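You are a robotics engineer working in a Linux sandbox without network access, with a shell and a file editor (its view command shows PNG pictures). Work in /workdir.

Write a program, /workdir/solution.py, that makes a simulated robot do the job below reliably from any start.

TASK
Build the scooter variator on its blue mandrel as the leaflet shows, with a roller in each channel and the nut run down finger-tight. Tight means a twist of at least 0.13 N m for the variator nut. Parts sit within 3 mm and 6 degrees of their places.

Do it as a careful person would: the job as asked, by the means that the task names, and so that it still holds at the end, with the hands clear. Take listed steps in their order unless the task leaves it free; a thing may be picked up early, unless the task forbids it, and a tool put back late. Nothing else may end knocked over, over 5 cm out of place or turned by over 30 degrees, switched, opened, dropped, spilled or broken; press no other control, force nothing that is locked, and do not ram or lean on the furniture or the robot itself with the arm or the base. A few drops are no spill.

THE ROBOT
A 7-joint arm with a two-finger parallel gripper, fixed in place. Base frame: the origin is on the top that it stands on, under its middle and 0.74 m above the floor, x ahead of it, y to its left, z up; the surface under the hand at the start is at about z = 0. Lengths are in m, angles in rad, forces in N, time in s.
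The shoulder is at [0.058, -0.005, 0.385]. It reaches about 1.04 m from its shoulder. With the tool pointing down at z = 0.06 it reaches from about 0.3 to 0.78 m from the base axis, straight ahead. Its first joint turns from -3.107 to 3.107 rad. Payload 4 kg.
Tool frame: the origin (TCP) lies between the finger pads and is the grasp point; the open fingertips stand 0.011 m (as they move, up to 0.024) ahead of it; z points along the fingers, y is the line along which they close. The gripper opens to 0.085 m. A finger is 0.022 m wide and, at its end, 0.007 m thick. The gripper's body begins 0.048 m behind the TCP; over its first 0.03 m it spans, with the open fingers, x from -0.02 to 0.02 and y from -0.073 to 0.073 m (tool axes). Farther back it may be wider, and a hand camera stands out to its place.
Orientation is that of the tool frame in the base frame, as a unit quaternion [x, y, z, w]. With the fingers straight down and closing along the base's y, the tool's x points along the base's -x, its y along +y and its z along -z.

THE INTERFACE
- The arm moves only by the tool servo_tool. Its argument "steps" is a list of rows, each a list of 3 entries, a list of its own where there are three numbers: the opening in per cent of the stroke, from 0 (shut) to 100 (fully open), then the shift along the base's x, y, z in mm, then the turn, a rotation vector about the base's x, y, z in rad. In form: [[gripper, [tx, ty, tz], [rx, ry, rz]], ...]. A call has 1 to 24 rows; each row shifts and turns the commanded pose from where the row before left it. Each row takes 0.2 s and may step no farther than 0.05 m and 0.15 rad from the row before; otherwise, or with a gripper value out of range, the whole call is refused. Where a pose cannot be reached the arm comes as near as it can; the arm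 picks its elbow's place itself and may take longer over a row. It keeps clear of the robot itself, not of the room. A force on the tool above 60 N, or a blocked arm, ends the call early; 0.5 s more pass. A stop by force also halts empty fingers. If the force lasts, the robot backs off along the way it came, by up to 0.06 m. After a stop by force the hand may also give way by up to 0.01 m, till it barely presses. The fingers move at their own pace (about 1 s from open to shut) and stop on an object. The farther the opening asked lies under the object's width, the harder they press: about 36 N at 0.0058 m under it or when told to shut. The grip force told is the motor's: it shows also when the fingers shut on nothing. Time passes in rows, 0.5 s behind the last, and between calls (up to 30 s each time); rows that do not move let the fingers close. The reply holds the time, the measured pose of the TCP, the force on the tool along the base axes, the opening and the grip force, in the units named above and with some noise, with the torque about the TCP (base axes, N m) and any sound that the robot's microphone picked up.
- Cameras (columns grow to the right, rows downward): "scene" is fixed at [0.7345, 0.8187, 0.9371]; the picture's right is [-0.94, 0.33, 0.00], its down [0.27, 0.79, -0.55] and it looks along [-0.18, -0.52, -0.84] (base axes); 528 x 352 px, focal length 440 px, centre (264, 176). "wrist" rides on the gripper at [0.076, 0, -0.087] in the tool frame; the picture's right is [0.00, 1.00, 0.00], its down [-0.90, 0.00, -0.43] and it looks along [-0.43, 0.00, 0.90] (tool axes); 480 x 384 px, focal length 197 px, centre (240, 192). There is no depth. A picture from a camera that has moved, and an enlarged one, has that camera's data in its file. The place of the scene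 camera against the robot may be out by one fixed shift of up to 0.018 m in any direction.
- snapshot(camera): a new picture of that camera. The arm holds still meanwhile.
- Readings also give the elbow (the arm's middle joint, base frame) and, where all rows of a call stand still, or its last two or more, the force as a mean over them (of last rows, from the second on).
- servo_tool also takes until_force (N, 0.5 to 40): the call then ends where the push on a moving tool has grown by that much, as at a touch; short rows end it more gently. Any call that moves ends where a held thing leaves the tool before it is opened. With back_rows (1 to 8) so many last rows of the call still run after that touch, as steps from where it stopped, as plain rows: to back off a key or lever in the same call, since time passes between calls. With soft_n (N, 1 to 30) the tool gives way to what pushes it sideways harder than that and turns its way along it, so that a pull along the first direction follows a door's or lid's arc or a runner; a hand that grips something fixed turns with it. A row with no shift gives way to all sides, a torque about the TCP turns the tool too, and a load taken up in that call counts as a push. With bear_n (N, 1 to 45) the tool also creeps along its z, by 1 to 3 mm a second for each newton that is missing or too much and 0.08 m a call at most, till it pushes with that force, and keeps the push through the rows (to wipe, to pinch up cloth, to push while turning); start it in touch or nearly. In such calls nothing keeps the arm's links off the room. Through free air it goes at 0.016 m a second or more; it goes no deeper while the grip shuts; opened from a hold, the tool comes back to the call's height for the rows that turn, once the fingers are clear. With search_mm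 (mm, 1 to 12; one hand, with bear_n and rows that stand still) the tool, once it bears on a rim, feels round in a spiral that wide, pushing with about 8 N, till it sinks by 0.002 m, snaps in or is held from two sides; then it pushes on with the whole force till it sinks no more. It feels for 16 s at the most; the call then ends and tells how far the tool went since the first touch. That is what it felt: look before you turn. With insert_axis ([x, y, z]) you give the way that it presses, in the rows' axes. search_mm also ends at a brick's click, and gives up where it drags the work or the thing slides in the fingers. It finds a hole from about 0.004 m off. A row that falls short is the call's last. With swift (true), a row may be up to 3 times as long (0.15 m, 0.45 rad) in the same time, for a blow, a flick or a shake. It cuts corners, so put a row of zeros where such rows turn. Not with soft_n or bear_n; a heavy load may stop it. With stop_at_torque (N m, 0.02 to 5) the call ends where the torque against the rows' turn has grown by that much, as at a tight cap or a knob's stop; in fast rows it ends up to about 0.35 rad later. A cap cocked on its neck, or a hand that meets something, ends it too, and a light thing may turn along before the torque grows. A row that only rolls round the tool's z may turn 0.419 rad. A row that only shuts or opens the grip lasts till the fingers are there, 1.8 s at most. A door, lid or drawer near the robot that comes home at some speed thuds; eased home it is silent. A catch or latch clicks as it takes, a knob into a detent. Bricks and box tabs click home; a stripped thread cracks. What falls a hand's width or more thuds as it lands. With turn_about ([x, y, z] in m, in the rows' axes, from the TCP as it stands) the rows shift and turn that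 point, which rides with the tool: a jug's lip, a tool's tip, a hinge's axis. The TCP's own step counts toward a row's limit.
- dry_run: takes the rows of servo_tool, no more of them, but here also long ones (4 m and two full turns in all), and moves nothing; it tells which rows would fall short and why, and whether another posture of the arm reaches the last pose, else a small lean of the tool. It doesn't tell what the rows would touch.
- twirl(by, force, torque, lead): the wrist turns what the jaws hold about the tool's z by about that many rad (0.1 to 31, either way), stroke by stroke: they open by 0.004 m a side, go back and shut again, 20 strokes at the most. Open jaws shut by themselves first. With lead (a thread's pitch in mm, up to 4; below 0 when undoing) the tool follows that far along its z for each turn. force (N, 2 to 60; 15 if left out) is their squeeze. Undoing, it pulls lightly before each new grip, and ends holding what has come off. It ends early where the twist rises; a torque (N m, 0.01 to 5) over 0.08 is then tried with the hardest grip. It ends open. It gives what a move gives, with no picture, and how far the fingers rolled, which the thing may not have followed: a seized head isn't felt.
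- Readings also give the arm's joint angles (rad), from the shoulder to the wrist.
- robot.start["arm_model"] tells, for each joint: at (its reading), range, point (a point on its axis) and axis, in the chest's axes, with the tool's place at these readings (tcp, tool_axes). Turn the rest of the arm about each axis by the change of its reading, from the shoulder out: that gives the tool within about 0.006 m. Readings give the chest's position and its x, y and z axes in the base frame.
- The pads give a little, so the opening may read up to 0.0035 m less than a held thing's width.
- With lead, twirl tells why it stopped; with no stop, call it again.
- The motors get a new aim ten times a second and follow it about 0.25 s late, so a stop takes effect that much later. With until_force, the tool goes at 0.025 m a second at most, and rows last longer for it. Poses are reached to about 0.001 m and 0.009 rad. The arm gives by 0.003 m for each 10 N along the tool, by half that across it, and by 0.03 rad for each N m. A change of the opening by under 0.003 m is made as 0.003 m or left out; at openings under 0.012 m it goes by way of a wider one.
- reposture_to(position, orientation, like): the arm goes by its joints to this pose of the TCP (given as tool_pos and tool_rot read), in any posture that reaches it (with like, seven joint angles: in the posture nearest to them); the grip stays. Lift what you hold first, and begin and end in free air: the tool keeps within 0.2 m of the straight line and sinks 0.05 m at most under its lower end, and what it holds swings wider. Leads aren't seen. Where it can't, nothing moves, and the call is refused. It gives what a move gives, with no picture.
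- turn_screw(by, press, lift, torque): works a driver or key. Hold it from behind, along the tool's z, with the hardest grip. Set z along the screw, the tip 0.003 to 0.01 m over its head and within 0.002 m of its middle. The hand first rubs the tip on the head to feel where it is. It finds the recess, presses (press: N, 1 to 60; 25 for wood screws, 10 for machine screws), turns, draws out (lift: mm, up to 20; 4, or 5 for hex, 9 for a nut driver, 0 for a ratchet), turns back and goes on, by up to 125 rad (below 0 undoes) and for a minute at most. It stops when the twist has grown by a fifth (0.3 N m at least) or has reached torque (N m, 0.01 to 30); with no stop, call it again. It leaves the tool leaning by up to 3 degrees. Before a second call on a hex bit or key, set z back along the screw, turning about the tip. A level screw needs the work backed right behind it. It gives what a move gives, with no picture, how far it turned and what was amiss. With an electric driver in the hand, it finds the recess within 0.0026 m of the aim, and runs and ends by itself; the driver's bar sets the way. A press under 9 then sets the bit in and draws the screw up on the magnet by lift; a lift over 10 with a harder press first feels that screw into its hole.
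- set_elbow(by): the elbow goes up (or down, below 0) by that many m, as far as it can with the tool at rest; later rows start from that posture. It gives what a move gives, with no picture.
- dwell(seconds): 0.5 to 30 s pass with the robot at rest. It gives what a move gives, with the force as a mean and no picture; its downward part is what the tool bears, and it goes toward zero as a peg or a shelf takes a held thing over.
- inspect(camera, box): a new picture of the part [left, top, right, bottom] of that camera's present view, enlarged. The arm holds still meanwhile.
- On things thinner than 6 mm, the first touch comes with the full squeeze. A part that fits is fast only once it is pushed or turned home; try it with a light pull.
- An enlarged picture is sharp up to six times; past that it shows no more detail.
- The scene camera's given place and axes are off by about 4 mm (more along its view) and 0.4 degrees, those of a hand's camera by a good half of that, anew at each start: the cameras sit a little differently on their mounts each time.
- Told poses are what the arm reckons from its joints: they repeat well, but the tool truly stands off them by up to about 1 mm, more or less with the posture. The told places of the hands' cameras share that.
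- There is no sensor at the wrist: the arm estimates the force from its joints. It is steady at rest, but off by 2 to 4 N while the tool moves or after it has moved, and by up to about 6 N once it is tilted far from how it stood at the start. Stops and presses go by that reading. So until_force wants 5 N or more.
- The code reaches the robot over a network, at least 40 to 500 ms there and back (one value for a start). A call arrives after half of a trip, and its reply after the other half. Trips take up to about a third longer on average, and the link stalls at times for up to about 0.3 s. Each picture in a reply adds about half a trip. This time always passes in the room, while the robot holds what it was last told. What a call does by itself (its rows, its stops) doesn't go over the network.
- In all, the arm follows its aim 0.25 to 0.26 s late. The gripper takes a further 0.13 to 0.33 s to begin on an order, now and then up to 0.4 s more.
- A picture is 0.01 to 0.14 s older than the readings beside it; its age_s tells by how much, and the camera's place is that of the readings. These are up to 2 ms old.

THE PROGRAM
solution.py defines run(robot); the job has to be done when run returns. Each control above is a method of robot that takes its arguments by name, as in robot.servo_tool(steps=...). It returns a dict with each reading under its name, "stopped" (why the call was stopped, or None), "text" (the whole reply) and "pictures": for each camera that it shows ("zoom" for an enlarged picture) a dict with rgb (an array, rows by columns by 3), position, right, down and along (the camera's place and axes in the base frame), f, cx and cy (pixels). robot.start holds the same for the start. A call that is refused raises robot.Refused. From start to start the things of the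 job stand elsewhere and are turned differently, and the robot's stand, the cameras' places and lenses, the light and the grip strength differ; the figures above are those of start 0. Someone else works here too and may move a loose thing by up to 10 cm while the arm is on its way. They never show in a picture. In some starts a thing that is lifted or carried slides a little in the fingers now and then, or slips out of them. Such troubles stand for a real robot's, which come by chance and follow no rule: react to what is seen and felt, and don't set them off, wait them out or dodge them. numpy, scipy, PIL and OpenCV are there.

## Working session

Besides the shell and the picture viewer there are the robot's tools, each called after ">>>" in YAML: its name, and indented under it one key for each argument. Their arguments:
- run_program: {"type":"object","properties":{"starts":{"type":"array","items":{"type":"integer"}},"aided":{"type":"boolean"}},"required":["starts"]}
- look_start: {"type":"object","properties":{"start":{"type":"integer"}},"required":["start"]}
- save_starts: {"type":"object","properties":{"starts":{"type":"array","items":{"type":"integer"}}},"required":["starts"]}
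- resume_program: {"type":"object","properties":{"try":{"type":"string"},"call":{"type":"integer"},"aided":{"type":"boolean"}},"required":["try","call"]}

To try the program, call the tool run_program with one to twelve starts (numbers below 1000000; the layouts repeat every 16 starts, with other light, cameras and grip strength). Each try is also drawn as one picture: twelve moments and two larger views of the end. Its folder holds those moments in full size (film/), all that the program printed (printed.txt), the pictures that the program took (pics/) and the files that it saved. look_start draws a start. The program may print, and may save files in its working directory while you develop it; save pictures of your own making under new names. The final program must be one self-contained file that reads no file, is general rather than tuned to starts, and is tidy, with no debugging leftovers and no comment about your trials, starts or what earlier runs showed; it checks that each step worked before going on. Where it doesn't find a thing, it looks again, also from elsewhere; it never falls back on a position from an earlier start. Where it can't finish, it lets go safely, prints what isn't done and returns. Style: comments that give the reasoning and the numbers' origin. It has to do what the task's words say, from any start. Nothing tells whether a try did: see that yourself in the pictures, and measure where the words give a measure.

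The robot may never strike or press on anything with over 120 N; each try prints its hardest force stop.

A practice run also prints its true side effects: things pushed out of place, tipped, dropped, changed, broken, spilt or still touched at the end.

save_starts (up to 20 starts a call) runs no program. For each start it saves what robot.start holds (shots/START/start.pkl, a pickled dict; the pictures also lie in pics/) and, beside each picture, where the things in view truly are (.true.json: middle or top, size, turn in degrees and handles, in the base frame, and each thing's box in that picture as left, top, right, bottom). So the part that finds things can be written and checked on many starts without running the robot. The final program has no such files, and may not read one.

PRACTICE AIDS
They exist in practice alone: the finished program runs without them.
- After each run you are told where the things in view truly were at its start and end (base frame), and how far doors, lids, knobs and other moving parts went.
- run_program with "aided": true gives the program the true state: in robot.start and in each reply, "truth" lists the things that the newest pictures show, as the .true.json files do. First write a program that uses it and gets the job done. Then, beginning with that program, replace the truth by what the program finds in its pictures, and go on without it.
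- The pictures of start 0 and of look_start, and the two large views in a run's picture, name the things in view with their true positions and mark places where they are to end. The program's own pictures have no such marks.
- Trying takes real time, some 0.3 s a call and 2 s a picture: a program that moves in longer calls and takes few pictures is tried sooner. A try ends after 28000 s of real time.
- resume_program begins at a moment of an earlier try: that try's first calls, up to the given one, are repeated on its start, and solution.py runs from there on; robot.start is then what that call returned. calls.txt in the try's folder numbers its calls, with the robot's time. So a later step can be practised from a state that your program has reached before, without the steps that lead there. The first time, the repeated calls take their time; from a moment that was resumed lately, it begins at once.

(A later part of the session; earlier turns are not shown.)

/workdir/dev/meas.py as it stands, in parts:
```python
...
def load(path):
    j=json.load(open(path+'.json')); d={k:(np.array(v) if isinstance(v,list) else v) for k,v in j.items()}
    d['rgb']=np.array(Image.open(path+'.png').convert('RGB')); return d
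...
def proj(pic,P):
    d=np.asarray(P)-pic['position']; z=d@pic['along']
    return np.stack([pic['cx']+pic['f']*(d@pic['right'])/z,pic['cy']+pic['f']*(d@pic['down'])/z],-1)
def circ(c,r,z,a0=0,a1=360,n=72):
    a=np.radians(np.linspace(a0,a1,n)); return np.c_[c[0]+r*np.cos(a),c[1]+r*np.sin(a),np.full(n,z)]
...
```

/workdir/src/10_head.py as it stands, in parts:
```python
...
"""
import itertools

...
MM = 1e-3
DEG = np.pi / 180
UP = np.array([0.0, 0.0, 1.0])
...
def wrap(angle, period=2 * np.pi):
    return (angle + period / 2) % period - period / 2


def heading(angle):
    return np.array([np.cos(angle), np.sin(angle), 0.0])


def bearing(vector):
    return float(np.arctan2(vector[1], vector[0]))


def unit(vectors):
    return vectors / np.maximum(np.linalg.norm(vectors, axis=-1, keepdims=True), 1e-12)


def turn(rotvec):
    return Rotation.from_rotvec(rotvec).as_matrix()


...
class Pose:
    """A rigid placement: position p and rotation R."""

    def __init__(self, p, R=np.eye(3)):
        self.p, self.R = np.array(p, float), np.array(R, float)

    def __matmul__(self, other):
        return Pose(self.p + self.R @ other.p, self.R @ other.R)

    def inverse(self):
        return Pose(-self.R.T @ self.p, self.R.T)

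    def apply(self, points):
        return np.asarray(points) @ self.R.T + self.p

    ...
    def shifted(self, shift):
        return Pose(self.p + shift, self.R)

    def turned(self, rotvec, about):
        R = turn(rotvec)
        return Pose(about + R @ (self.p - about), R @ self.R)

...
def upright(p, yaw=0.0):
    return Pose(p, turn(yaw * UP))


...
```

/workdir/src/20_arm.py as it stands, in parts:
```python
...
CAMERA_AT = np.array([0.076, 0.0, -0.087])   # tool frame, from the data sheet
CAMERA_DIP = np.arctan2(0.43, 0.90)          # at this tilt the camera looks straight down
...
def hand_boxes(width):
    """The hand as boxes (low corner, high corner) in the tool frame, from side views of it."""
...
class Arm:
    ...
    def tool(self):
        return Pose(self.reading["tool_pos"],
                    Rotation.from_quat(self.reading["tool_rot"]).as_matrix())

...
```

View /workdir/pics/a.png

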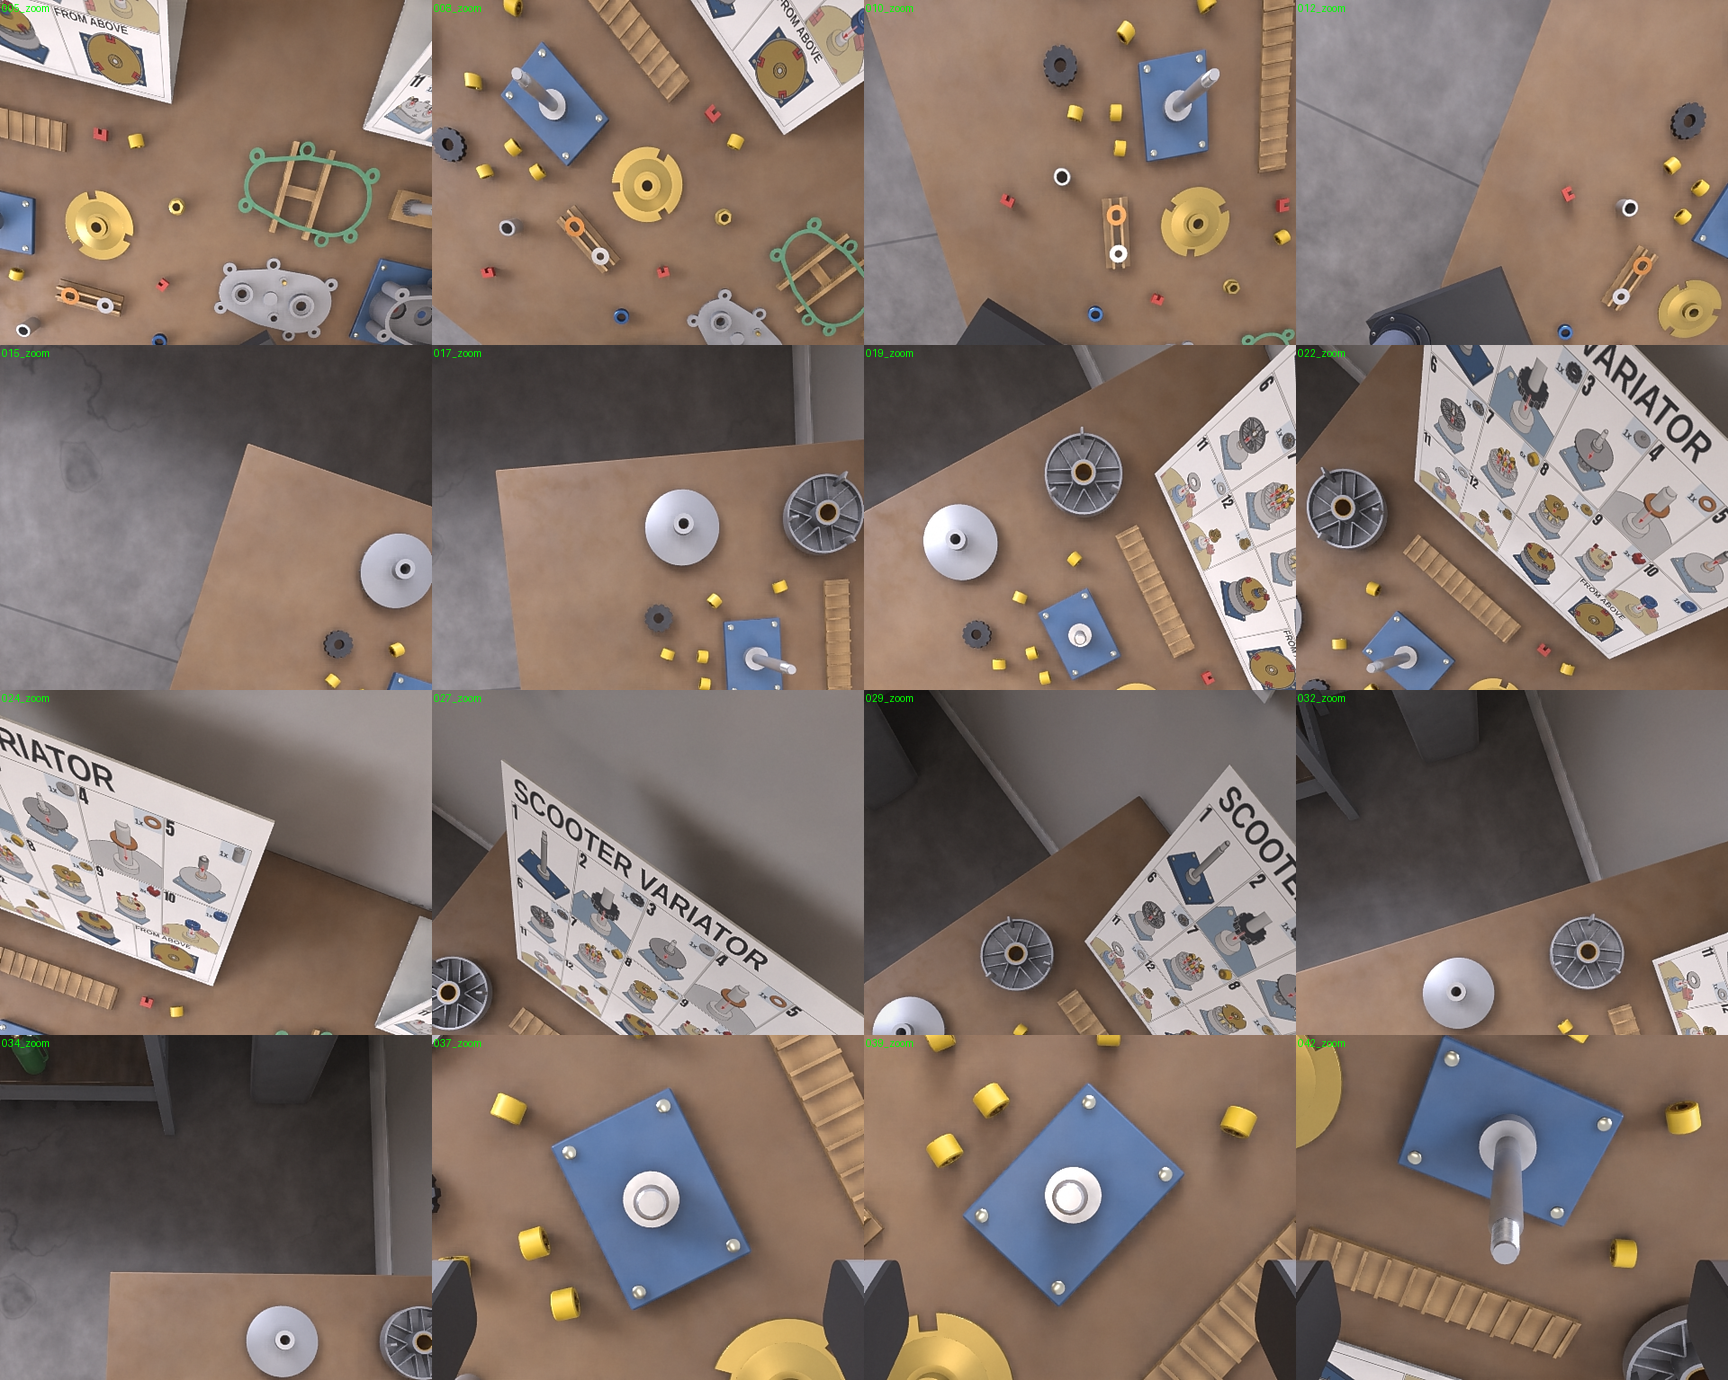

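```bash
cd /workdir/dev; cat > col.py <<'E'
from meas import *
import glob,collections
S=collections.defaultdict(list)
for s in (0,2,3,4,5,6,7,8):
    T=json.load(open(f'../shots/{s}/pics/000_scene.true.json'))['things']+json.load(open(f'../shots/{s}/pics/000_wrist.true.json'))['things']
    F=sorted(glob.glob(f'../runs/009_start{s}/pics/*zoom.png'))[:13]
    tabs=[]
    for f in F:
        p=load(f[:-4]); im=cv2.GaussianBlur(p['rgb'].astype(np.float32),(0,0),0.8)+4
        L=np.log(im); ch=np.dstack([L[...,0]-L[...,1],L[...,2]-L[...,1],L.mean(2)])
        m=(ch[...,0]>0.12)&(ch[...,1]<-0.08)&(ch[...,0]<0.5)&(ch[...,1]>-0.6)
        if m.mean()<0.15: continue
        tab=np.median(ch[m],0); tabs.append(tab)
        S['table'].extend((ch[m]-tab)[::500])
        for t in T:
            r,z={'starter dog':(.015,.01),'finned drive face':(.035,.016),'copper shim':(.0117,.016),'long drive boss':(.0098,.035),'sliding face':(.04,.015),'roller weight':(.003,.017),'ramp plate':(.03,.005),'slide guide':(.005,.016),'spacer collar':(.0105,.012)}[t['name']]
            u=proj(p,circ(t['centre'],r,z,n=12)).astype(int)
            if u.min()<3 or u[:,0].max()>476 or u[:,1].max()>380: continue
            S[t['name']].append(np.median(ch[u[:,1],u[:,0]],0)-tab)
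    print(s,np.round(np.mean(tabs,0),2),np.round(np.std(tabs,0),3))
for k,v in S.items(): print(f'{k:20s}',*[np.round(np.percentile(v,q,axis=0),2) for q in (2,15,50,85,98)])
E
python3 col.py
```

```text
0 [ 0.27 -0.21  4.98] [0.033 0.029 0.067]
2 [ 0.14 -0.18  4.68] [0.006 0.01  0.196]
3 [ 0.2  -0.19  4.88] [0.003 0.002 0.121]
4 [ 0.25 -0.24  4.8 ] [0.005 0.009 0.085]
5 [ 0.23 -0.2   4.71] [0.01  0.012 0.155]
6 [ 0.21 -0.17  4.77] [0.007 0.009 0.111]
7 [ 0.23 -0.27  4.55] [0.005 0.011 0.11 ]
8 [ 0.25 -0.21  4.86] [0.012 0.012 0.137]
table                [-0.11 -0.23 -0.76] [-0.02 -0.03 -0.2 ] [-0.  0. -0.] [0.02 0.03 0.11] [0.07 0.12 0.32]
roller weight        [-0.28 -0.8  -0.1 ] [-0.2 -0.7  0.2] [-0.08 -0.5   0.36] [-0.02 -0.35  0.47] [ 0.02 -0.26  0.63]
ramp plate           [-0.17 -0.36  0.09] [-0.07 -0.34  0.17] [-0.05 -0.31  0.27] [-0.04 -0.27  0.37] [-0.04 -0.24  0.51]
spacer collar        [-0.64  0.13 -0.2 ] [-0.6   0.34 -0.06] [-0.5   0.51  0.07] [-0.35  0.59  0.22] [-0.06  0.61  0.35]
slide guide          [ 0.06  0.05 -0.16] [ 0.36  0.12 -0.04] [0.46 0.14 0.06] [0.55 0.17 0.16] [0.6  0.18 0.32]
starter dog          [-0.25  0.19 -0.42] [-0.22  0.24 -0.33] [-0.2   0.26 -0.22] [-0.19  0.27 -0.06] [-0.14  0.3   0.05]
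copper shim          [-0.17 -0.34  0.01] [-0.07 -0.3   0.09] [ 0.11 -0.23  0.26] [ 0.16 -0.1   0.36] [ 0.17 -0.04  0.44]
finned drive face    [-0.22  0.22  0.33] [-0.21  0.23  0.4 ] [-0.2   0.24  0.46] [-0.2   0.25  0.55] [-0.19  0.26  0.59]
long drive boss      [-0.23  0.11 -0.05] [-0.21  0.15  0.07] [-0.18  0.19  0.33] [-0.13  0.22  0.51] [-0.08  0.23  0.63]
sliding face         [-0.22  0.16 -0.48] [-0.21  0.2  -0.28] [-0.2   0.23 -0.01] [-0.17  0.24  0.09] [-0.11  0.26  0.18]
```

```bash
cd /workdir; cat > src/30_parts.py <<'E'

# ---------------------------------------------------------------------------------------------
# Drawings of the parts (mm)
# ---------------------------------------------------------------------------------------------

def circle(radius, z, centre=(0, 0)):
    angles = np.linspace(0, 2 * np.pi, 97)
    return np.column_stack([centre[0] + radius * np.cos(angles),
                            centre[1] + radius * np.sin(angles), np.full(97, z)])


def loop(corners, z):
    return np.array([(x, y, z) for x, y in [*corners, corners[0]]], float)


def around(lines, count):
    """The lines, repeated so many times round the z axis."""
    return [np.asarray(line, float) @ turn(UP * 2 * np.pi * k / count).T
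            for k in range(count) for line in lines]


def uprights(corners, low, high):
    return [[(x, y, low), (x, y, high)] for x, y in corners]


class Part:
    """A part's edges, to fit to pictures, and its solids, to tell what hides them.

    rings: (inner radius, outer radius below, outer radius above, z below, z above)
    boxes: (low corner, high corner, yaw)
    walls: (radius, z below, z above) of cylinders, whose outline depends on the view
    period: the turn after which the part looks the same; 0 if it is round
    """

    def __init__(self, name, radius, height, edges, rings=(), boxes=(), walls=(), period=0.0):
        self.name, self.period = name, period
        self.radius, self.height = radius * MM, height * MM
        self.middle = UP * self.height / 2
        self.rings, self.walls = np.array(rings, float) * MM, np.array(walls, float) * MM
        self.boxes = [(np.array(lo) * MM, np.array(hi) * MM, turn(UP * yaw))
                      for lo, hi, yaw in boxes]
        self.spacing = 0.5 + radius / 40
        samples = [self.sample(np.asarray(line, float)) for line in edges]
        self.points, self.tangents = (np.vstack(column) for column in zip(*samples))

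    def sample(self, line):
        steps = np.diff(line, axis=0)
        along = np.r_[0, np.cumsum(np.linalg.norm(steps, axis=1))]
        count = max(int(along[-1] / self.spacing), 1)
        at = (np.arange(count) + 0.5) * along[-1] / count
        points = np.column_stack([np.interp(at, along, line[:, k]) for k in range(3)])
        return points * MM, unit(steps[np.searchsorted(along, at) - 1])

    def outline(self, eye):
        """All edge points and tangents, with the walls' outlines as seen from eye."""
        pieces = [(self.points, self.tangents)]
        for radius, low, high in self.walls:
            distance = np.hypot(eye[0], eye[1])
            if distance > 1.5 * radius:
                for side in (-1, 1):
                    foot = radius * heading(bearing(eye) + side * np.arccos(radius / distance))
                    pieces.append(self.sample(np.array([foot + low * UP, foot + high * UP]) / MM))
        return (np.vstack(column) for column in zip(*pieces))

    def contains(self, points, grow=0.0):
        inside = np.zeros(points.shape[:-1], bool)
        radius, z = np.hypot(points[..., 0], points[..., 1]), points[..., 2]
        for inner, below, above, low, high in self.rings:
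            outer = np.interp(z, [low, high], [below, above])
            inside |= ((z > low - grow) & (z < high + grow) & (radius < outer + grow)
                       & (radius >= inner - grow if inner else True))
        for low, high, R in self.boxes:
            local = points @ R
            inside |= ((local > low - grow) & (local < high + grow)).all(-1)
        return inside


def ring_part(name, bore, radius, height, chamfer=0.0):
    edges = [circle(r, z) for r in (bore, radius - chamfer) for z in (0, height)]
    if chamfer:
        edges += [circle(radius, chamfer), circle(radius, height - chamfer)]
    rings = [(bore, radius, radius, chamfer, height - chamfer),
             (bore, radius - chamfer, radius - chamfer, 0, height)]
    return Part(name, radius, height, edges, rings, walls=[(radius, chamfer, height - chamfer)])


def make_mandrel():
    plate = [(-60.5, -43), (60.5, -43), (60.5, 43), (-60.5, 43)]
    screws = [circle(4.3, 9.3, (x, y)) for x in (-52.5, 52.5) for y in (-35, 35)]
    edges = [loop(plate, 7.5), circle(18.1, 23.6), circle(18.1, 8), circle(5.1, 146.9), *screws]
    rings = [(0, 18.1, 18.1, 8, 23.6), (0, 8, 8, 23, 122.3), (0, 8, 6, 122.3, 126),
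             (0, 6, 6, 126, 144), (0, 5.1, 5.1, 143, 146.9)]
    return Part("mandrel", 30, 146.9, edges, rings, [((-60.5, -43, 0), (60.5, 43, 7.5), 0)],
                [(8, 30, 122)], np.pi)


def make_dog():
    def tooth(z):
        return [r * heading(angle * DEG) + z * UP for r, angle in
                ((20.4, -15), (20.4, -10.7), (22.7, -6.7), (22.7, 6.7), (20.4, 10.7), (20.4, 15))]

    edges = [circle(8.4, 10), circle(8.4, 0), *around([tooth(10), tooth(0)], 12)]
    teeth = [((20, -2.7, 0), (22.5, 2.7, 10), k * 30 * DEG) for k in range(12)]
    return Part("starter dog", 22.7, 10, edges, [(8.4, 20.4, 20.4, 0, 10)], teeth, period=30 * DEG)


def make_finned_face():
    edges = [circle(58.2, 10), circle(15.1, 31), circle(8.2, 31), circle(15.1, 21)]
    rings = [(8.2, 58.2, 58.2, 0, 10), (8.2, 58.2, 15.1, 10, 21), (8.2, 15.1, 15.1, 20, 31)]
    return Part("finned drive face", 58.2, 31, edges, rings)


def make_sliding_face():
    """The three posts stand at yaw 0, 120 and 240 degrees, the six channels at 30, 90 and on."""
    post = [(48.3, -2.3), (58, -2.3), (58, 2.3), (48.3, 2.3)]
    ribs = [[(y, 19, 21.7), (y, 54, 21.7)] for y in (-10.3, -8.8, 8.8, 10.3)]
    edges = [circle(58.2, 26), circle(55.2, 26), circle(18.1, 32), circle(14, 32), circle(12.2, 32),
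             *around(ribs, 6), *around(uprights(post, 26.5, 39), 3),
             *around([loop([(49, -1.3), (58, -1.3), (58, 1.3), (49, 1.3)], 42)], 3)]
    rings = [(12.2, 18.1, 18.1, 0, 32), (55.2, 58.2, 58.2, 10, 26), (12.2, 18, 58, 0, 10)]
    posts = [((48.3, -2.3, 10), (58, 2.3, 40.5), k * 120 * DEG) for k in range(3)]
    return Part("sliding face", 58.2, 42, edges, rings, posts, period=120 * DEG)


def make_ramp_plate():
    """The three notches lie at yaw 0, 120 and 240 degrees."""
    rim = [54.2 * heading(angle * DEG) + 2.8 * UP for angle in np.linspace(6.85, 113.15, 40)]
    notch = [(53.8, -6.45, 2.8), (42, -6.45, 2.8), (42, 6.45, 2.8), (53.8, 6.45, 2.8)]
    edges = [circle(15.1, 17), circle(8.2, 17), circle(15.1, 6.6), *around([rim, notch], 3)]
    rings = [(8.2, 42, 42, 0, 2.8), (8.2, 38.4, 20, 2.8, 6.6), (8.2, 15.1, 15.1, 6, 17)]
    rim_solid = [((40, -14, 0), (52, 14, 2.8), (angle + k * 120) * DEG)
                 for k in range(3) for angle in (26, 48, 72, 94)]
    return Part("ramp plate", 54.2, 17, edges, rings, rim_solid, period=120 * DEG)


def make_guide():
    """The slot for the post opens toward +x. The head overhangs the foot on three sides."""
    head = [(7, 2.85), (7, 9), (-7, 9), (-7, -9), (7, -9), (7, -2.85), (-0.3, -2.85), (-0.3, 2.85)]
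    foot = [(7, 2.85), (7, 6.15), (-5, 6.15), (-5, -6.15), (7, -6.15), (7, -2.85)]
    sole = [(7, 2.85), (7, 5), (-3.9, 5), (-3.9, -5), (7, -5), (7, -2.85), (-0.3, -2.85),
            (-0.3, 2.85)]
    edges = [loop(head, 16), loop(sole, 0), [(x, y, 7) for x, y in [(7, 6.15), *head[1:5], foot[4]]],
             *uprights(head, 7, 16), *uprights(foot, 2.7, 7)]
    boxes = [((-7, -9, 7), (-0.3, 9, 16), 0), ((-7, 2.85, 7), (7, 9, 16), 0),
             ((-7, -9, 7), (7, -2.85, 16), 0), ((-4.5, -5.6, 0), (-0.3, 5.6, 8), 0),
             ((-4.5, 2.85, 0), (7, 5.6, 8), 0), ((-4.5, -5.6, 0), (7, -2.85, 8), 0)]
    return Part("slide guide", 11.4, 16, edges, boxes=boxes, period=2 * np.pi)


def make_roller():
    edges = [circle(r, z) for r, z in ((10, 0.8), (10, 14.2), (6.5, 0), (6.5, 15))]
    return Part("roller", 10, 15, edges, [(3, 10, 10, 0.8, 14.2), (3, 9.2, 9.2, 0, 15)],
                walls=[(10, 0.8, 14.2)])


def make_nut():
    """19 mm across its flats, which face yaw 0, 60 and on."""
    corners = [11 * heading((30 + 60 * k) * DEG)[:2] for k in range(6)]
    edges = [loop(corners, 13), circle(6.3, 13), circle(6.3, 0), circle(13.1, 1),
             *uprights(corners, 3, 13)]
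    flats = [((6.3, -5.5, 0), (9.5, 5.5, 13), k * 60 * DEG) for k in range(6)]
    return Part("nut", 13.1, 13, edges, [(6.3, 13.1, 13.1, 0, 1), (6.3, 13.1, 9.5, 1, 3),
                                         (6.3, 9.5, 9.5, 0, 13)], flats, period=60 * DEG)


def make_rest():
    """The two rails that shim and washer lie on, for 30 mm to either side along x."""
    edges = [[(-30, y, 14), (30, y, 14)] for y in (-9.5, -6, 6, 9.5)]
    edges += [[(-30, y, 4), (30, y, 4)] for y in (-20, 20)]
    return Part("rest", 20, 14, edges, period=np.pi)


MANDREL, REST = make_mandrel(), make_rest()
DOG, FINNED, SLIDING, RAMP = make_dog(), make_finned_face(), make_sliding_face(), make_ramp_plate()
GUIDE, ROLLER, NUT = make_guide(), make_roller(), make_nut()
SHIM = ring_part("copper shim", 8.25, 15.1, 2)
BOSS = ring_part("drive boss", 8.2, 12, 35, chamfer=0.9)
COLLAR = ring_part("spacer collar", 8.25, 13, 12, chamfer=0.5)
WASHER = ring_part("washer", 6.3, 14.1, 2.5)

E
cat > src/40_vision.py <<'E'

# ---------------------------------------------------------------------------------------------
# Pictures, and fitting parts to them
# ---------------------------------------------------------------------------------------------

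DIRECTIONS = 12     # edge directions are told apart in steps of 15 degrees


class Picture:
    """A picture of the hand camera, with the hand's pose and opening at that moment."""

    def __init__(self, raw, tool, width, mount):
        self.rgb = raw["rgb"].astype(np.float32)
        axes = np.column_stack([raw["right"], raw["down"], raw["along"]])
        self.told = Pose(raw["position"], Rotation.from_matrix(axes).as_matrix())
        self.camera = self.told @ mount
        self.f, self.centre = raw["f"], np.array([raw["cx"], raw["cy"]]) - 0.5
        self.size = np.array(self.rgb.shape[1::-1])
        self.tool, self.width = tool, width

    def project(self, points):
        local = self.camera.local(points)
        return self.centre + self.f * local[..., :2] / np.maximum(local[..., 2:], 1e-3)

    def ray(self, pixel):
        return unit(self.camera.R @ np.r_[(np.asarray(pixel) - self.centre) / self.f, 1.0])

    def on_plane(self, pixel, z):
        ray = self.ray(pixel)
        return self.camera.p + ray * (z - self.camera.p[2]) / min(ray[2], -0.05)

    def pixel_size(self, point):
        return self.camera.local(point)[2] / self.f

    def plane_map(self, origin, cell, z):
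        """The homography from the cells of a level grid at height z to this picture."""
        lens = np.array([[self.f, 0, self.centre[0]], [0, self.f, self.centre[1]], [0, 0, 1]])
        corner = np.array([*origin, z]) - self.camera.p
        return lens @ self.camera.R.T @ np.column_stack([[cell, 0, 0], [0, cell, 0], corner])

    def shows(self, points, border=4):
        """Which points lie in the frame and not behind the hand."""
        points = np.atleast_2d(points)
        pixels = self.project(points)
        seen = ((pixels > border) & (pixels < self.size - 1 - border)).all(-1)
        start = self.tool.local(points)
        way = self.tool.local(self.camera.p) - start
        way[np.abs(way) < 1e-9] = 1e-9
        for low, high in hand_boxes(self.width)[:9]:
            a, b = (low - 0.0008 - start) / way, (high + 0.0008 - start) / way
            enter, leave = np.minimum(a, b).max(-1), np.maximum(a, b).min(-1)
            seen &= ~((enter < leave) & (leave > 0) & (enter < 1))
        return seen

    @cached_property
    def smooth(self):
        return cv2.GaussianBlur(self.rgb, (0, 0), 1.0)

    @cached_property
    def gradient(self):
        """Per pixel and colour, the change per pixel to the right and downward."""
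        return np.dstack([cv2.Sobel(self.smooth, cv2.CV_32F, 1, 0) / 8,
                          cv2.Sobel(self.smooth, cv2.CV_32F, 0, 1) / 8])

    @cached_property
    def noise(self):
        """Most of any picture is flat, so the median gradient is its grain."""
        return max(float(np.median(np.linalg.norm(self.gradient, axis=2))), 0.4)

    @cached_property
    def edge_maps(self):
        """For each direction of the normal, how surely a pixel lies on such an edge (0 to 1)."""
        right, down = self.gradient[..., :3], self.gradient[..., 3:]
        xx, yy, xy = (right * right).sum(2), (down * down).sum(2), (right * down).sum(2)
        strength, angle = np.sqrt(xx + yy), 0.5 * np.arctan2(2 * xy, xx - yy)
        rows, columns = np.indices(strength.shape, np.float32)
        ridge = np.ones(strength.shape, bool)
        for side in (-1, 1):
            ridge &= strength >= cv2.remap(strength, columns + side * np.cos(angle),
                                           rows + side * np.sin(angle), cv2.INTER_LINEAR)
        sure = ridge * np.clip((strength / self.noise - 2) / 2.5, 0, 1)
        return [(sure * (np.abs(wrap(angle - k * np.pi / DIRECTIONS, np.pi)) < 0.3))
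                .astype(np.float32) for k in range(DIRECTIONS)]

    @cached_property
    def chroma(self):
        """log(red / green) and log(blue / green), which light and shade leave alone."""
        log = np.log(cv2.GaussianBlur(self.rgb, (0, 0), 0.8) + 4)
        return log[..., [0, 2]] - log[..., [1]]


def visible_edges(picture, part, pose, others=()):
    """The part's edge points that the picture can show, and their tangents, in the part's frame.
    others are (part, pose) pairs that may stand in the way."""
    eye = pose.local(picture.camera.p)
    points, tangents = part.outline(eye)
    keep = picture.shows(pose.apply(points))
    points, tangents = points[keep], tangents[keep]
    toward = unit(eye - points)
    keep = np.abs((toward * tangents).sum(1)) < 0.97
    sight = points[:, None] + toward[:, None] * np.geomspace(0.0006, 0.06, 22)[:, None]
    keep &= ~part.contains(sight, -0.0001).any(1)
    if others:
        sight = pose.apply(points[:, None] + toward[:, None] * np.arange(1, 140, 1.5)[:, None] * MM)
        for other, where in others:
            keep &= ~other.contains(where.local(sight), 0.0002).any(1)
    return points[keep], tangents[keep]


def edge_normals(picture, pose, points, tangents):
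    pixels = picture.project(pose.apply(points))
    along = unit(picture.project(pose.apply(points + 1e-4 * tangents)) - pixels)
    return pixels, along[:, ::-1] * [-1, 1]


def match_edges(picture, pixels, normals, reach):
    """Along each normal, the offset of the likeliest edge within reach pixels, and its weight."""
    steps = np.arange(-reach - 0.5, reach + 0.6, 0.5)
    at = (pixels[:, None] + steps[:, None] * normals[:, None]).astype(np.float32)
    right, down = (cv2.remap(np.ascontiguousarray(picture.gradient[..., k:k + 3]), at[..., 0],
                             at[..., 1], cv2.INTER_CUBIC) for k in (0, 3))
    nx, ny = normals[:, 0, None, None], normals[:, 1, None, None]
    across = np.linalg.norm(right * nx + down * ny, axis=2)
    along = np.linalg.norm(down * nx - right * ny, axis=2)[:, 1:-1]
    before, here, after = across[:, :-2], across[:, 1:-1], across[:, 2:]
    sure = np.clip((here / picture.noise - 1.8) / 2.5, 0, 1)
    sure *= (here >= before) & (here >= after) & (along < 0.6 * here)
    best = np.argmax(sure * here ** 0.3 * np.exp(-(steps[1:-1] / reach) ** 2), axis=1)
    index = np.arange(len(best)), best
    bend = np.minimum(before[index] - 2 * here[index] + after[index], -1e-6)
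    peak = np.clip(0.5 * (before[index] - after[index]) / bend, -1, 1)
    return steps[1:-1][best] + 0.5 * peak, sure[index]


class Fit:
    """A part's pose with the share of its visible edges that were found, and their worth: the
    length of the edges found less 0.6 of those missed, to weigh rival poses and parts."""

    def __init__(self, part, pose, share=0.0, worth=-np.inf):
        self.part, self.pose, self.share, self.worth = part, pose, share, worth

    @property
    def middle(self):
        return self.pose.apply(self.part.middle)


def refine(pictures, part, pose, spread, others=(), reaches=(6, 4, 3, 2, 2), prior=None):
    """Moves the pose till the part's edges lie on the pictures'. spread says how far it may
    leave prior (the starting pose if none): along x, y, z and about them."""
    prior = pose if prior is None else prior
    stiffness = 1 / np.array(spread, float)
    edges = [visible_edges(picture, part, pose, others) for picture in pictures]
    views = [(picture, *edge) for picture, edge in zip(pictures, edges) if len(edge[0]) > 10]
    if not views:
        return Fit(part, pose)
    for reach in reaches:
        middle = pose.apply(part.middle)
        rows = [np.diag(stiffness)]
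        wanted = [stiffness * np.r_[prior.apply(part.middle) - middle,
                                    Rotation.from_matrix(prior.R @ pose.R.T).as_rotvec()]]
        terms = []
        for picture, points, tangents in views:
            pixels, normals = edge_normals(picture, pose, points, tangents)
            offsets, sure = match_edges(picture, pixels, normals, reach)
            world = pose.apply(points)
            local = picture.camera.local(world)
            slope = np.column_stack([normals, -(normals * local[:, :2]).sum(1) / local[:, 2]])
            slope = slope @ picture.camera.R.T * picture.f / local[:, 2:]
            # Neighbouring edge points err alike, so a picture counts as 60 points of 0.5 pixels.
            terms.append((np.hstack([slope, np.cross(world - middle, slope)]), offsets,
                          sure * 60 / max(len(sure), 60) / 0.5 ** 2))
        slope, offsets, weights = (np.concatenate(column) for column in zip(*terms))
        step = np.zeros(6)
        for _ in range(4):
            root = np.sqrt(weights / (1 + ((offsets - slope @ step) / (0.3 * reach)) ** 2))
            step = np.linalg.lstsq(np.vstack([*rows, slope * root[:, None]]),
                                   np.concatenate([*wanted, offsets * root]), rcond=None)[0]
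        pose = pose.turned(step[3:], middle).shifted(step[:3])
    found = total = 0.0
    for picture, points, tangents in views:
        offsets, sure = match_edges(picture, *edge_normals(picture, pose, points, tangents), 3)
        found += (sure * np.exp(-(offsets / 1.8) ** 4)).sum()
        total += len(sure)
    return Fit(part, pose, found / total, (found - 0.6 * (total - found)) * part.spacing)


def search(picture, part, guesses, reach, others=(), keep=3):
    """Slides each guessed pose over the picture by up to reach (m), level with the bench.
    Returns the few poses whose edges match best."""
    middle = guesses[0].apply(part.middle)
    size = picture.pixel_size(middle)
    shrink = max(int(round(0.0005 / size)), 1)       # cells of about half a millimetre
    span = int(reach / size / shrink) + 1
    maps = []
    for edges in picture.edge_maps:
        cells = cv2.dilate(edges, np.ones((shrink + 1,) * 2))[::shrink, ::shrink]
        maps.append(np.pad(cv2.GaussianBlur(cells, (0, 0), 0.7), span))
    windows = np.lib.stride_tricks.sliding_window_view(np.array(maps), (2 * span + 1,) * 2, (1, 2))
    results = []
    for guess in guesses:
        points, tangents = visible_edges(picture, part, guess, others)
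        if len(points) < 10:
            continue
        pixels, normals = edge_normals(picture, guess, points, tangents)
        bins = np.round(np.arctan2(normals[:, 1], normals[:, 0]) / np.pi * DIRECTIONS).astype(int)
        column, row = np.minimum(np.round(pixels / shrink).astype(int),
                                 np.array(windows.shape[2:0:-1]) - 1).T
        score = windows[bins % DIRECTIONS, row, column].sum(0) - 0.25 * len(points)
        centre = guess.apply(part.middle)
        for _ in range(2):
            v, u = np.unravel_index(np.argmax(score), score.shape)
            pixel = picture.project(centre) + (np.array([u, v]) - span) * shrink
            results.append((score[v, u], guess.shifted(picture.on_plane(pixel, centre[2]) - centre)))
            score[max(v - 3, 0):v + 4, max(u - 3, 0):u + 4] = -np.inf
    return [pose for _, pose in sorted(results, key=lambda result: -result[0])[:keep]]


def spun(part, pose, period=None):
    """The pose turned about the vertical in steps that move the part's rim by about 1.5 mm."""
    period = part.period if period is None else period
    count = max(int(period * part.radius / 0.0015), 1)
    return [pose.turned(UP * period * k / count, pose.apply(part.middle)) for k in range(count)]


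def best_fit(fits):
    return max(fits, key=lambda fit: fit.worth, default=None)


def calibrate(pictures, fits):
    """Finds how the camera truly sits on the hand from views of the mandrel from all round.
    fits are the mandrel's poses in the single pictures. Returns the mount and the mandrel's pose."""
    matches = []
    for picture, fit in zip(pictures, fits):
        points, tangents = visible_edges(picture, MANDREL, fit.pose)
        # The plate's rounded edges shift with the view; screws, shoulder and shaft don't.
        sharp = points[:, 2] > 0.0078
        pixels, normals = edge_normals(picture, fit.pose, points[sharp], tangents[sharp])
        offsets, sure = match_edges(picture, pixels, normals, 2.5)
        good = sure > 0.5
        matches.append((points[sharp][good], (pixels + offsets[:, None] * normals)[good],
                        normals[good]))

    def unpack(x):
        return Pose(x[:3] * MM, turn(x[3:6] * MM)), upright(x[6:9] * MM, x[9] * MM)

    def residuals(x):
        mount, mandrel = unpack(x)
        errors = [x[:3] / 3, x[3:6] / 4]      # the data sheet's few mm and mrad
        for picture, (points, pixels, normals) in zip(pictures, matches):
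            picture.camera = picture.told @ mount
            errors.append(((picture.project(mandrel.apply(points)) - pixels) * normals).sum(1))
        return np.concatenate(errors)

    start = np.r_[np.zeros(6), fits[0].pose.p / MM, fits[0].pose.yaw / MM]
    solution = least_squares(residuals, start, loss="soft_l1").x
    residuals(solution)
    return unpack(solution)

E
sed -i 's/^import itertools/import itertools\nfrom functools import cached_property/' src/10_head.py
cat > dev/off.py <<'E'
"offline helpers"
import sys,glob,json,os,time
src=''.join(open(f).read() for f in sorted(glob.glob('/workdir/src/*.py')))
exec(compile(src,'solution','exec'))
from PIL import Image
np.set_printoptions(precision=4,suppress=True,linewidth=200)
NOM=Pose(CAMERA_AT,np.column_stack([[0,1,0],[-np.cos(CAMERA_DIP),0,-np.sin(CAMERA_DIP)],[-np.sin(CAMERA_DIP),0,np.cos(CAMERA_DIP)]]))
def loadpic(path,width=0.085,mount=Pose(np.zeros(3))):
    path=path.replace('.png','')
    j=json.load(open(path+'.json')); d={k:(np.array(v) if isinstance(v,list) else v) for k,v in j.items()}
    d['rgb']=np.array(Image.open(path+'.png').convert('RGB'))
    cam=Pose(d['position'],np.column_stack([d['right'],d['down'],d['along']]))
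    p=Picture(d,cam@NOM.inverse(),width,mount); p.path=path; return p
def overlay(pic,part,pose,others=(),s=1,text=''):
    im=cv2.resize(pic.rgb.astype(np.uint8),None,fx=s,fy=s,interpolation=cv2.INTER_CUBIC)
    if pose is not None:
        P,T=visible_edges(pic,part,pose,others)
        if len(P):
            px,n=edge_normals(pic,pose,P,T); o,su=match_edges(pic,px,n,3)
            for u,a,b in zip((px+0.5)*s-0.5,o,su):
                cv2.circle(im,(int(round(u[0])),int(round(u[1]))),1 if s>1 else 0,(0,255,0) if b>0.5 and abs(a)<1.6 else (255,0,255),-1)
    cv2.putText(im,text,(3,14),0,0.5,(255,255,255),1)
    return im
def sheet(ims,out='/workdir/pics/a.png',cols=4,scale=1):
    ims=list(ims)
    while len(ims)%cols: ims.append(ims[0]*0)
    M=np.vstack([np.hstack(ims[i:i+cols]) for i in range(0,len(ims),cols)])
    if scale!=1: M=cv2.resize(M,None,fx=scale,fy=scale,interpolation=cv2.INTER_AREA)
    Image.fromarray(M).save(out)
def truth(s):
    T={}
    for c in ('scene','wrist'):
        for t in json.load(open(f'/workdir/shots/{s%16}/pics/000_{c}.true.json'))['things']: T[(t['name'],tuple(t['centre']))]=t
    return list(T.values())
E
cat > dev/t_cal.py <<'E'
from off import *
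ims=[]
for s in (0,2,3,4,5,6,7,8):
    F=sorted(glob.glob(f'../runs/009_start{s}/pics/*zoom.png'))[13:]
    xy=[float(x) for x in open(f'../runs/009_start{s}/printed.txt').readline().split('[')[1].split()[:2]]
    P=[loadpic(f) for f in F]; t0=time.time()
    sp=[.01,.01,.005,.01,.01,1]
    f0=best_fit([refine([P[0]],MANDREL,g,sp) for g in search(P[0],MANDREL,spun(MANDREL,upright([*xy,0])),0.012)])
    fits=[best_fit([refine([p],MANDREL,g,sp) for g in search(p,MANDREL,[f0.pose],0.01,keep=2)]) for p in P]
    mount,M=calibrate(P,fits)
    print(s,'t',round(time.time()-t0,1),'share',np.round([f.share for f in fits],2),'mount',mount.p*1e3,Rotation.from_matrix(mount.R).as_rotvec()*1e3,M.p*1e3,M.yaw/DEG)
    D=[refine([p],MANDREL,M,[.01,.01,.0001,1e-4,1e-4,1e-2]).pose.p-M.p for p in P]
    print('   ',np.round(np.array(D)[:,:2].T*1e3,2).tolist())
    ims.append(overlay(P[4],MANDREL,M))
sheet(ims)
E
cd dev; python3 t_cal.py
```

```text
0 t 1.6 share [0.8  0.82 0.79 0.79 0.76 0.77 0.76 0.82] mount [0.1693 3.1281 2.3502] [  5.967    4.4991 -10.1562] [631.9718 215.5547   1.177 ] 45.619466268477176
    [[-0.31, -0.65, -0.63, 0.36, 0.05, 0.0, -0.37, -0.2], [0.14, 0.3, -0.04, -0.11, -0.05, 0.17, -0.2, 0.26]]
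2 t 1.5 share [0.7  0.71 0.76 0.69 0.76 0.81 0.74 0.71] mount [ 0.8854  2.5246 -1.2721] [ 8.3699  1.1463 -0.5652] [295.3395 549.1478   1.2992] 90.33579999278709
    [[0.36, 0.04, -0.4, 0.41, -0.16, 0.15, 0.16, 0.23], [-0.31, -0.38, -0.23, -0.25, -0.32, -0.09, -0.11, -0.21]]
3 t 1.6 share [0.92 0.91 0.81 0.82 0.78 0.83 0.8  0.9 ] mount [ 0.0203  1.4294 -3.9588] [3.7174 2.6024 0.0502] [632.668  216.2789   1.0404] 45.14647873884272
    [[0.03, 0.06, -0.23, -0.08, 0.29, 0.02, -0.08, 0.01], [-0.01, 0.28, 0.06, -0.01, 0.06, -0.05, -0.21, 0.15]]
4 t 1.4 share [0.8  0.85 0.76 0.81 0.78 0.82 0.76 0.78] mount [-1.2004  1.7965 -0.0602] [ 3.4739 -2.9463  2.1848] [295.1232 599.8608   0.9221] 89.99075427141395
    [[0.45, 0.3, -0.22, 0.57, -0.09, 0.28, 0.11, 0.33], [-0.16, -0.33, -0.27, -0.16, 0.21, -0.06, -0.3, -0.13]]
5 t 1.6 share [0.77 0.86 0.85 0.82 0.78 0.81 0.75 0.8 ] mount [-2.5834  0.0258 -9.7031] [ 3.8411 -0.513  -0.1172] [632.1975 215.2431   0.9366] 45.22442970890714
    [[-0.19, 0.03, 0.16, 0.13, -0.13, 0.25, -0.35, 0.15], [-0.18, -0.49, -0.1, -0.74, -0.17, -0.12, -0.32, -0.4]]
6 t 1.8 share [0.73 0.72 0.73 0.66 0.79 0.82 0.74 0.72 0.78] mount [-0.4497  5.5998 -0.0593] [ 6.3946 -1.4523 -2.4661] [491.3565 144.5855   1.5452] 45.35174528420232
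    [[0.33, -0.05, -0.15, -0.01, -0.39, 0.24, -0.18, -0.12, -0.05], [-0.52, -0.67, -0.04, -0.53, -0.15, -0.4, -0.34, -0.66, -0.07]]
7 t 1.7 share [0.71 0.71 0.74 0.69 0.8  0.81 0.75 0.72 0.77] mount [-2.1437 -1.1007  5.7165] [  3.9694  11.0101 -14.6081] [245.8121 500.0837   0.7629] 90.98536409479739
    [[0.49, 0.25, -0.29, 0.59, 0.07, 0.74, 0.09, 0.39, -0.25], [0.1, -0.25, -0.15, -0.46, -0.21, -0.27, -0.04, 0.24, -0.3]]
8 t 2.0 share [0.88 0.87 0.8  0.76 0.79 0.8  0.76 0.86 0.71] mount [ 4.2225  2.7117 -1.4133] [ 4.888  -2.2205 -2.2207] [245.1335 500.7263   0.6686] 90.04385694512588
    [[0.42, -0.07, -0.43, -0.23, 0.24, -0.13, -0.15, -0.31, -0.09], [0.27, -0.21, -0.35, 0.28, 0.21, 0.07, 0.13, -0.04, -0.03]]
```

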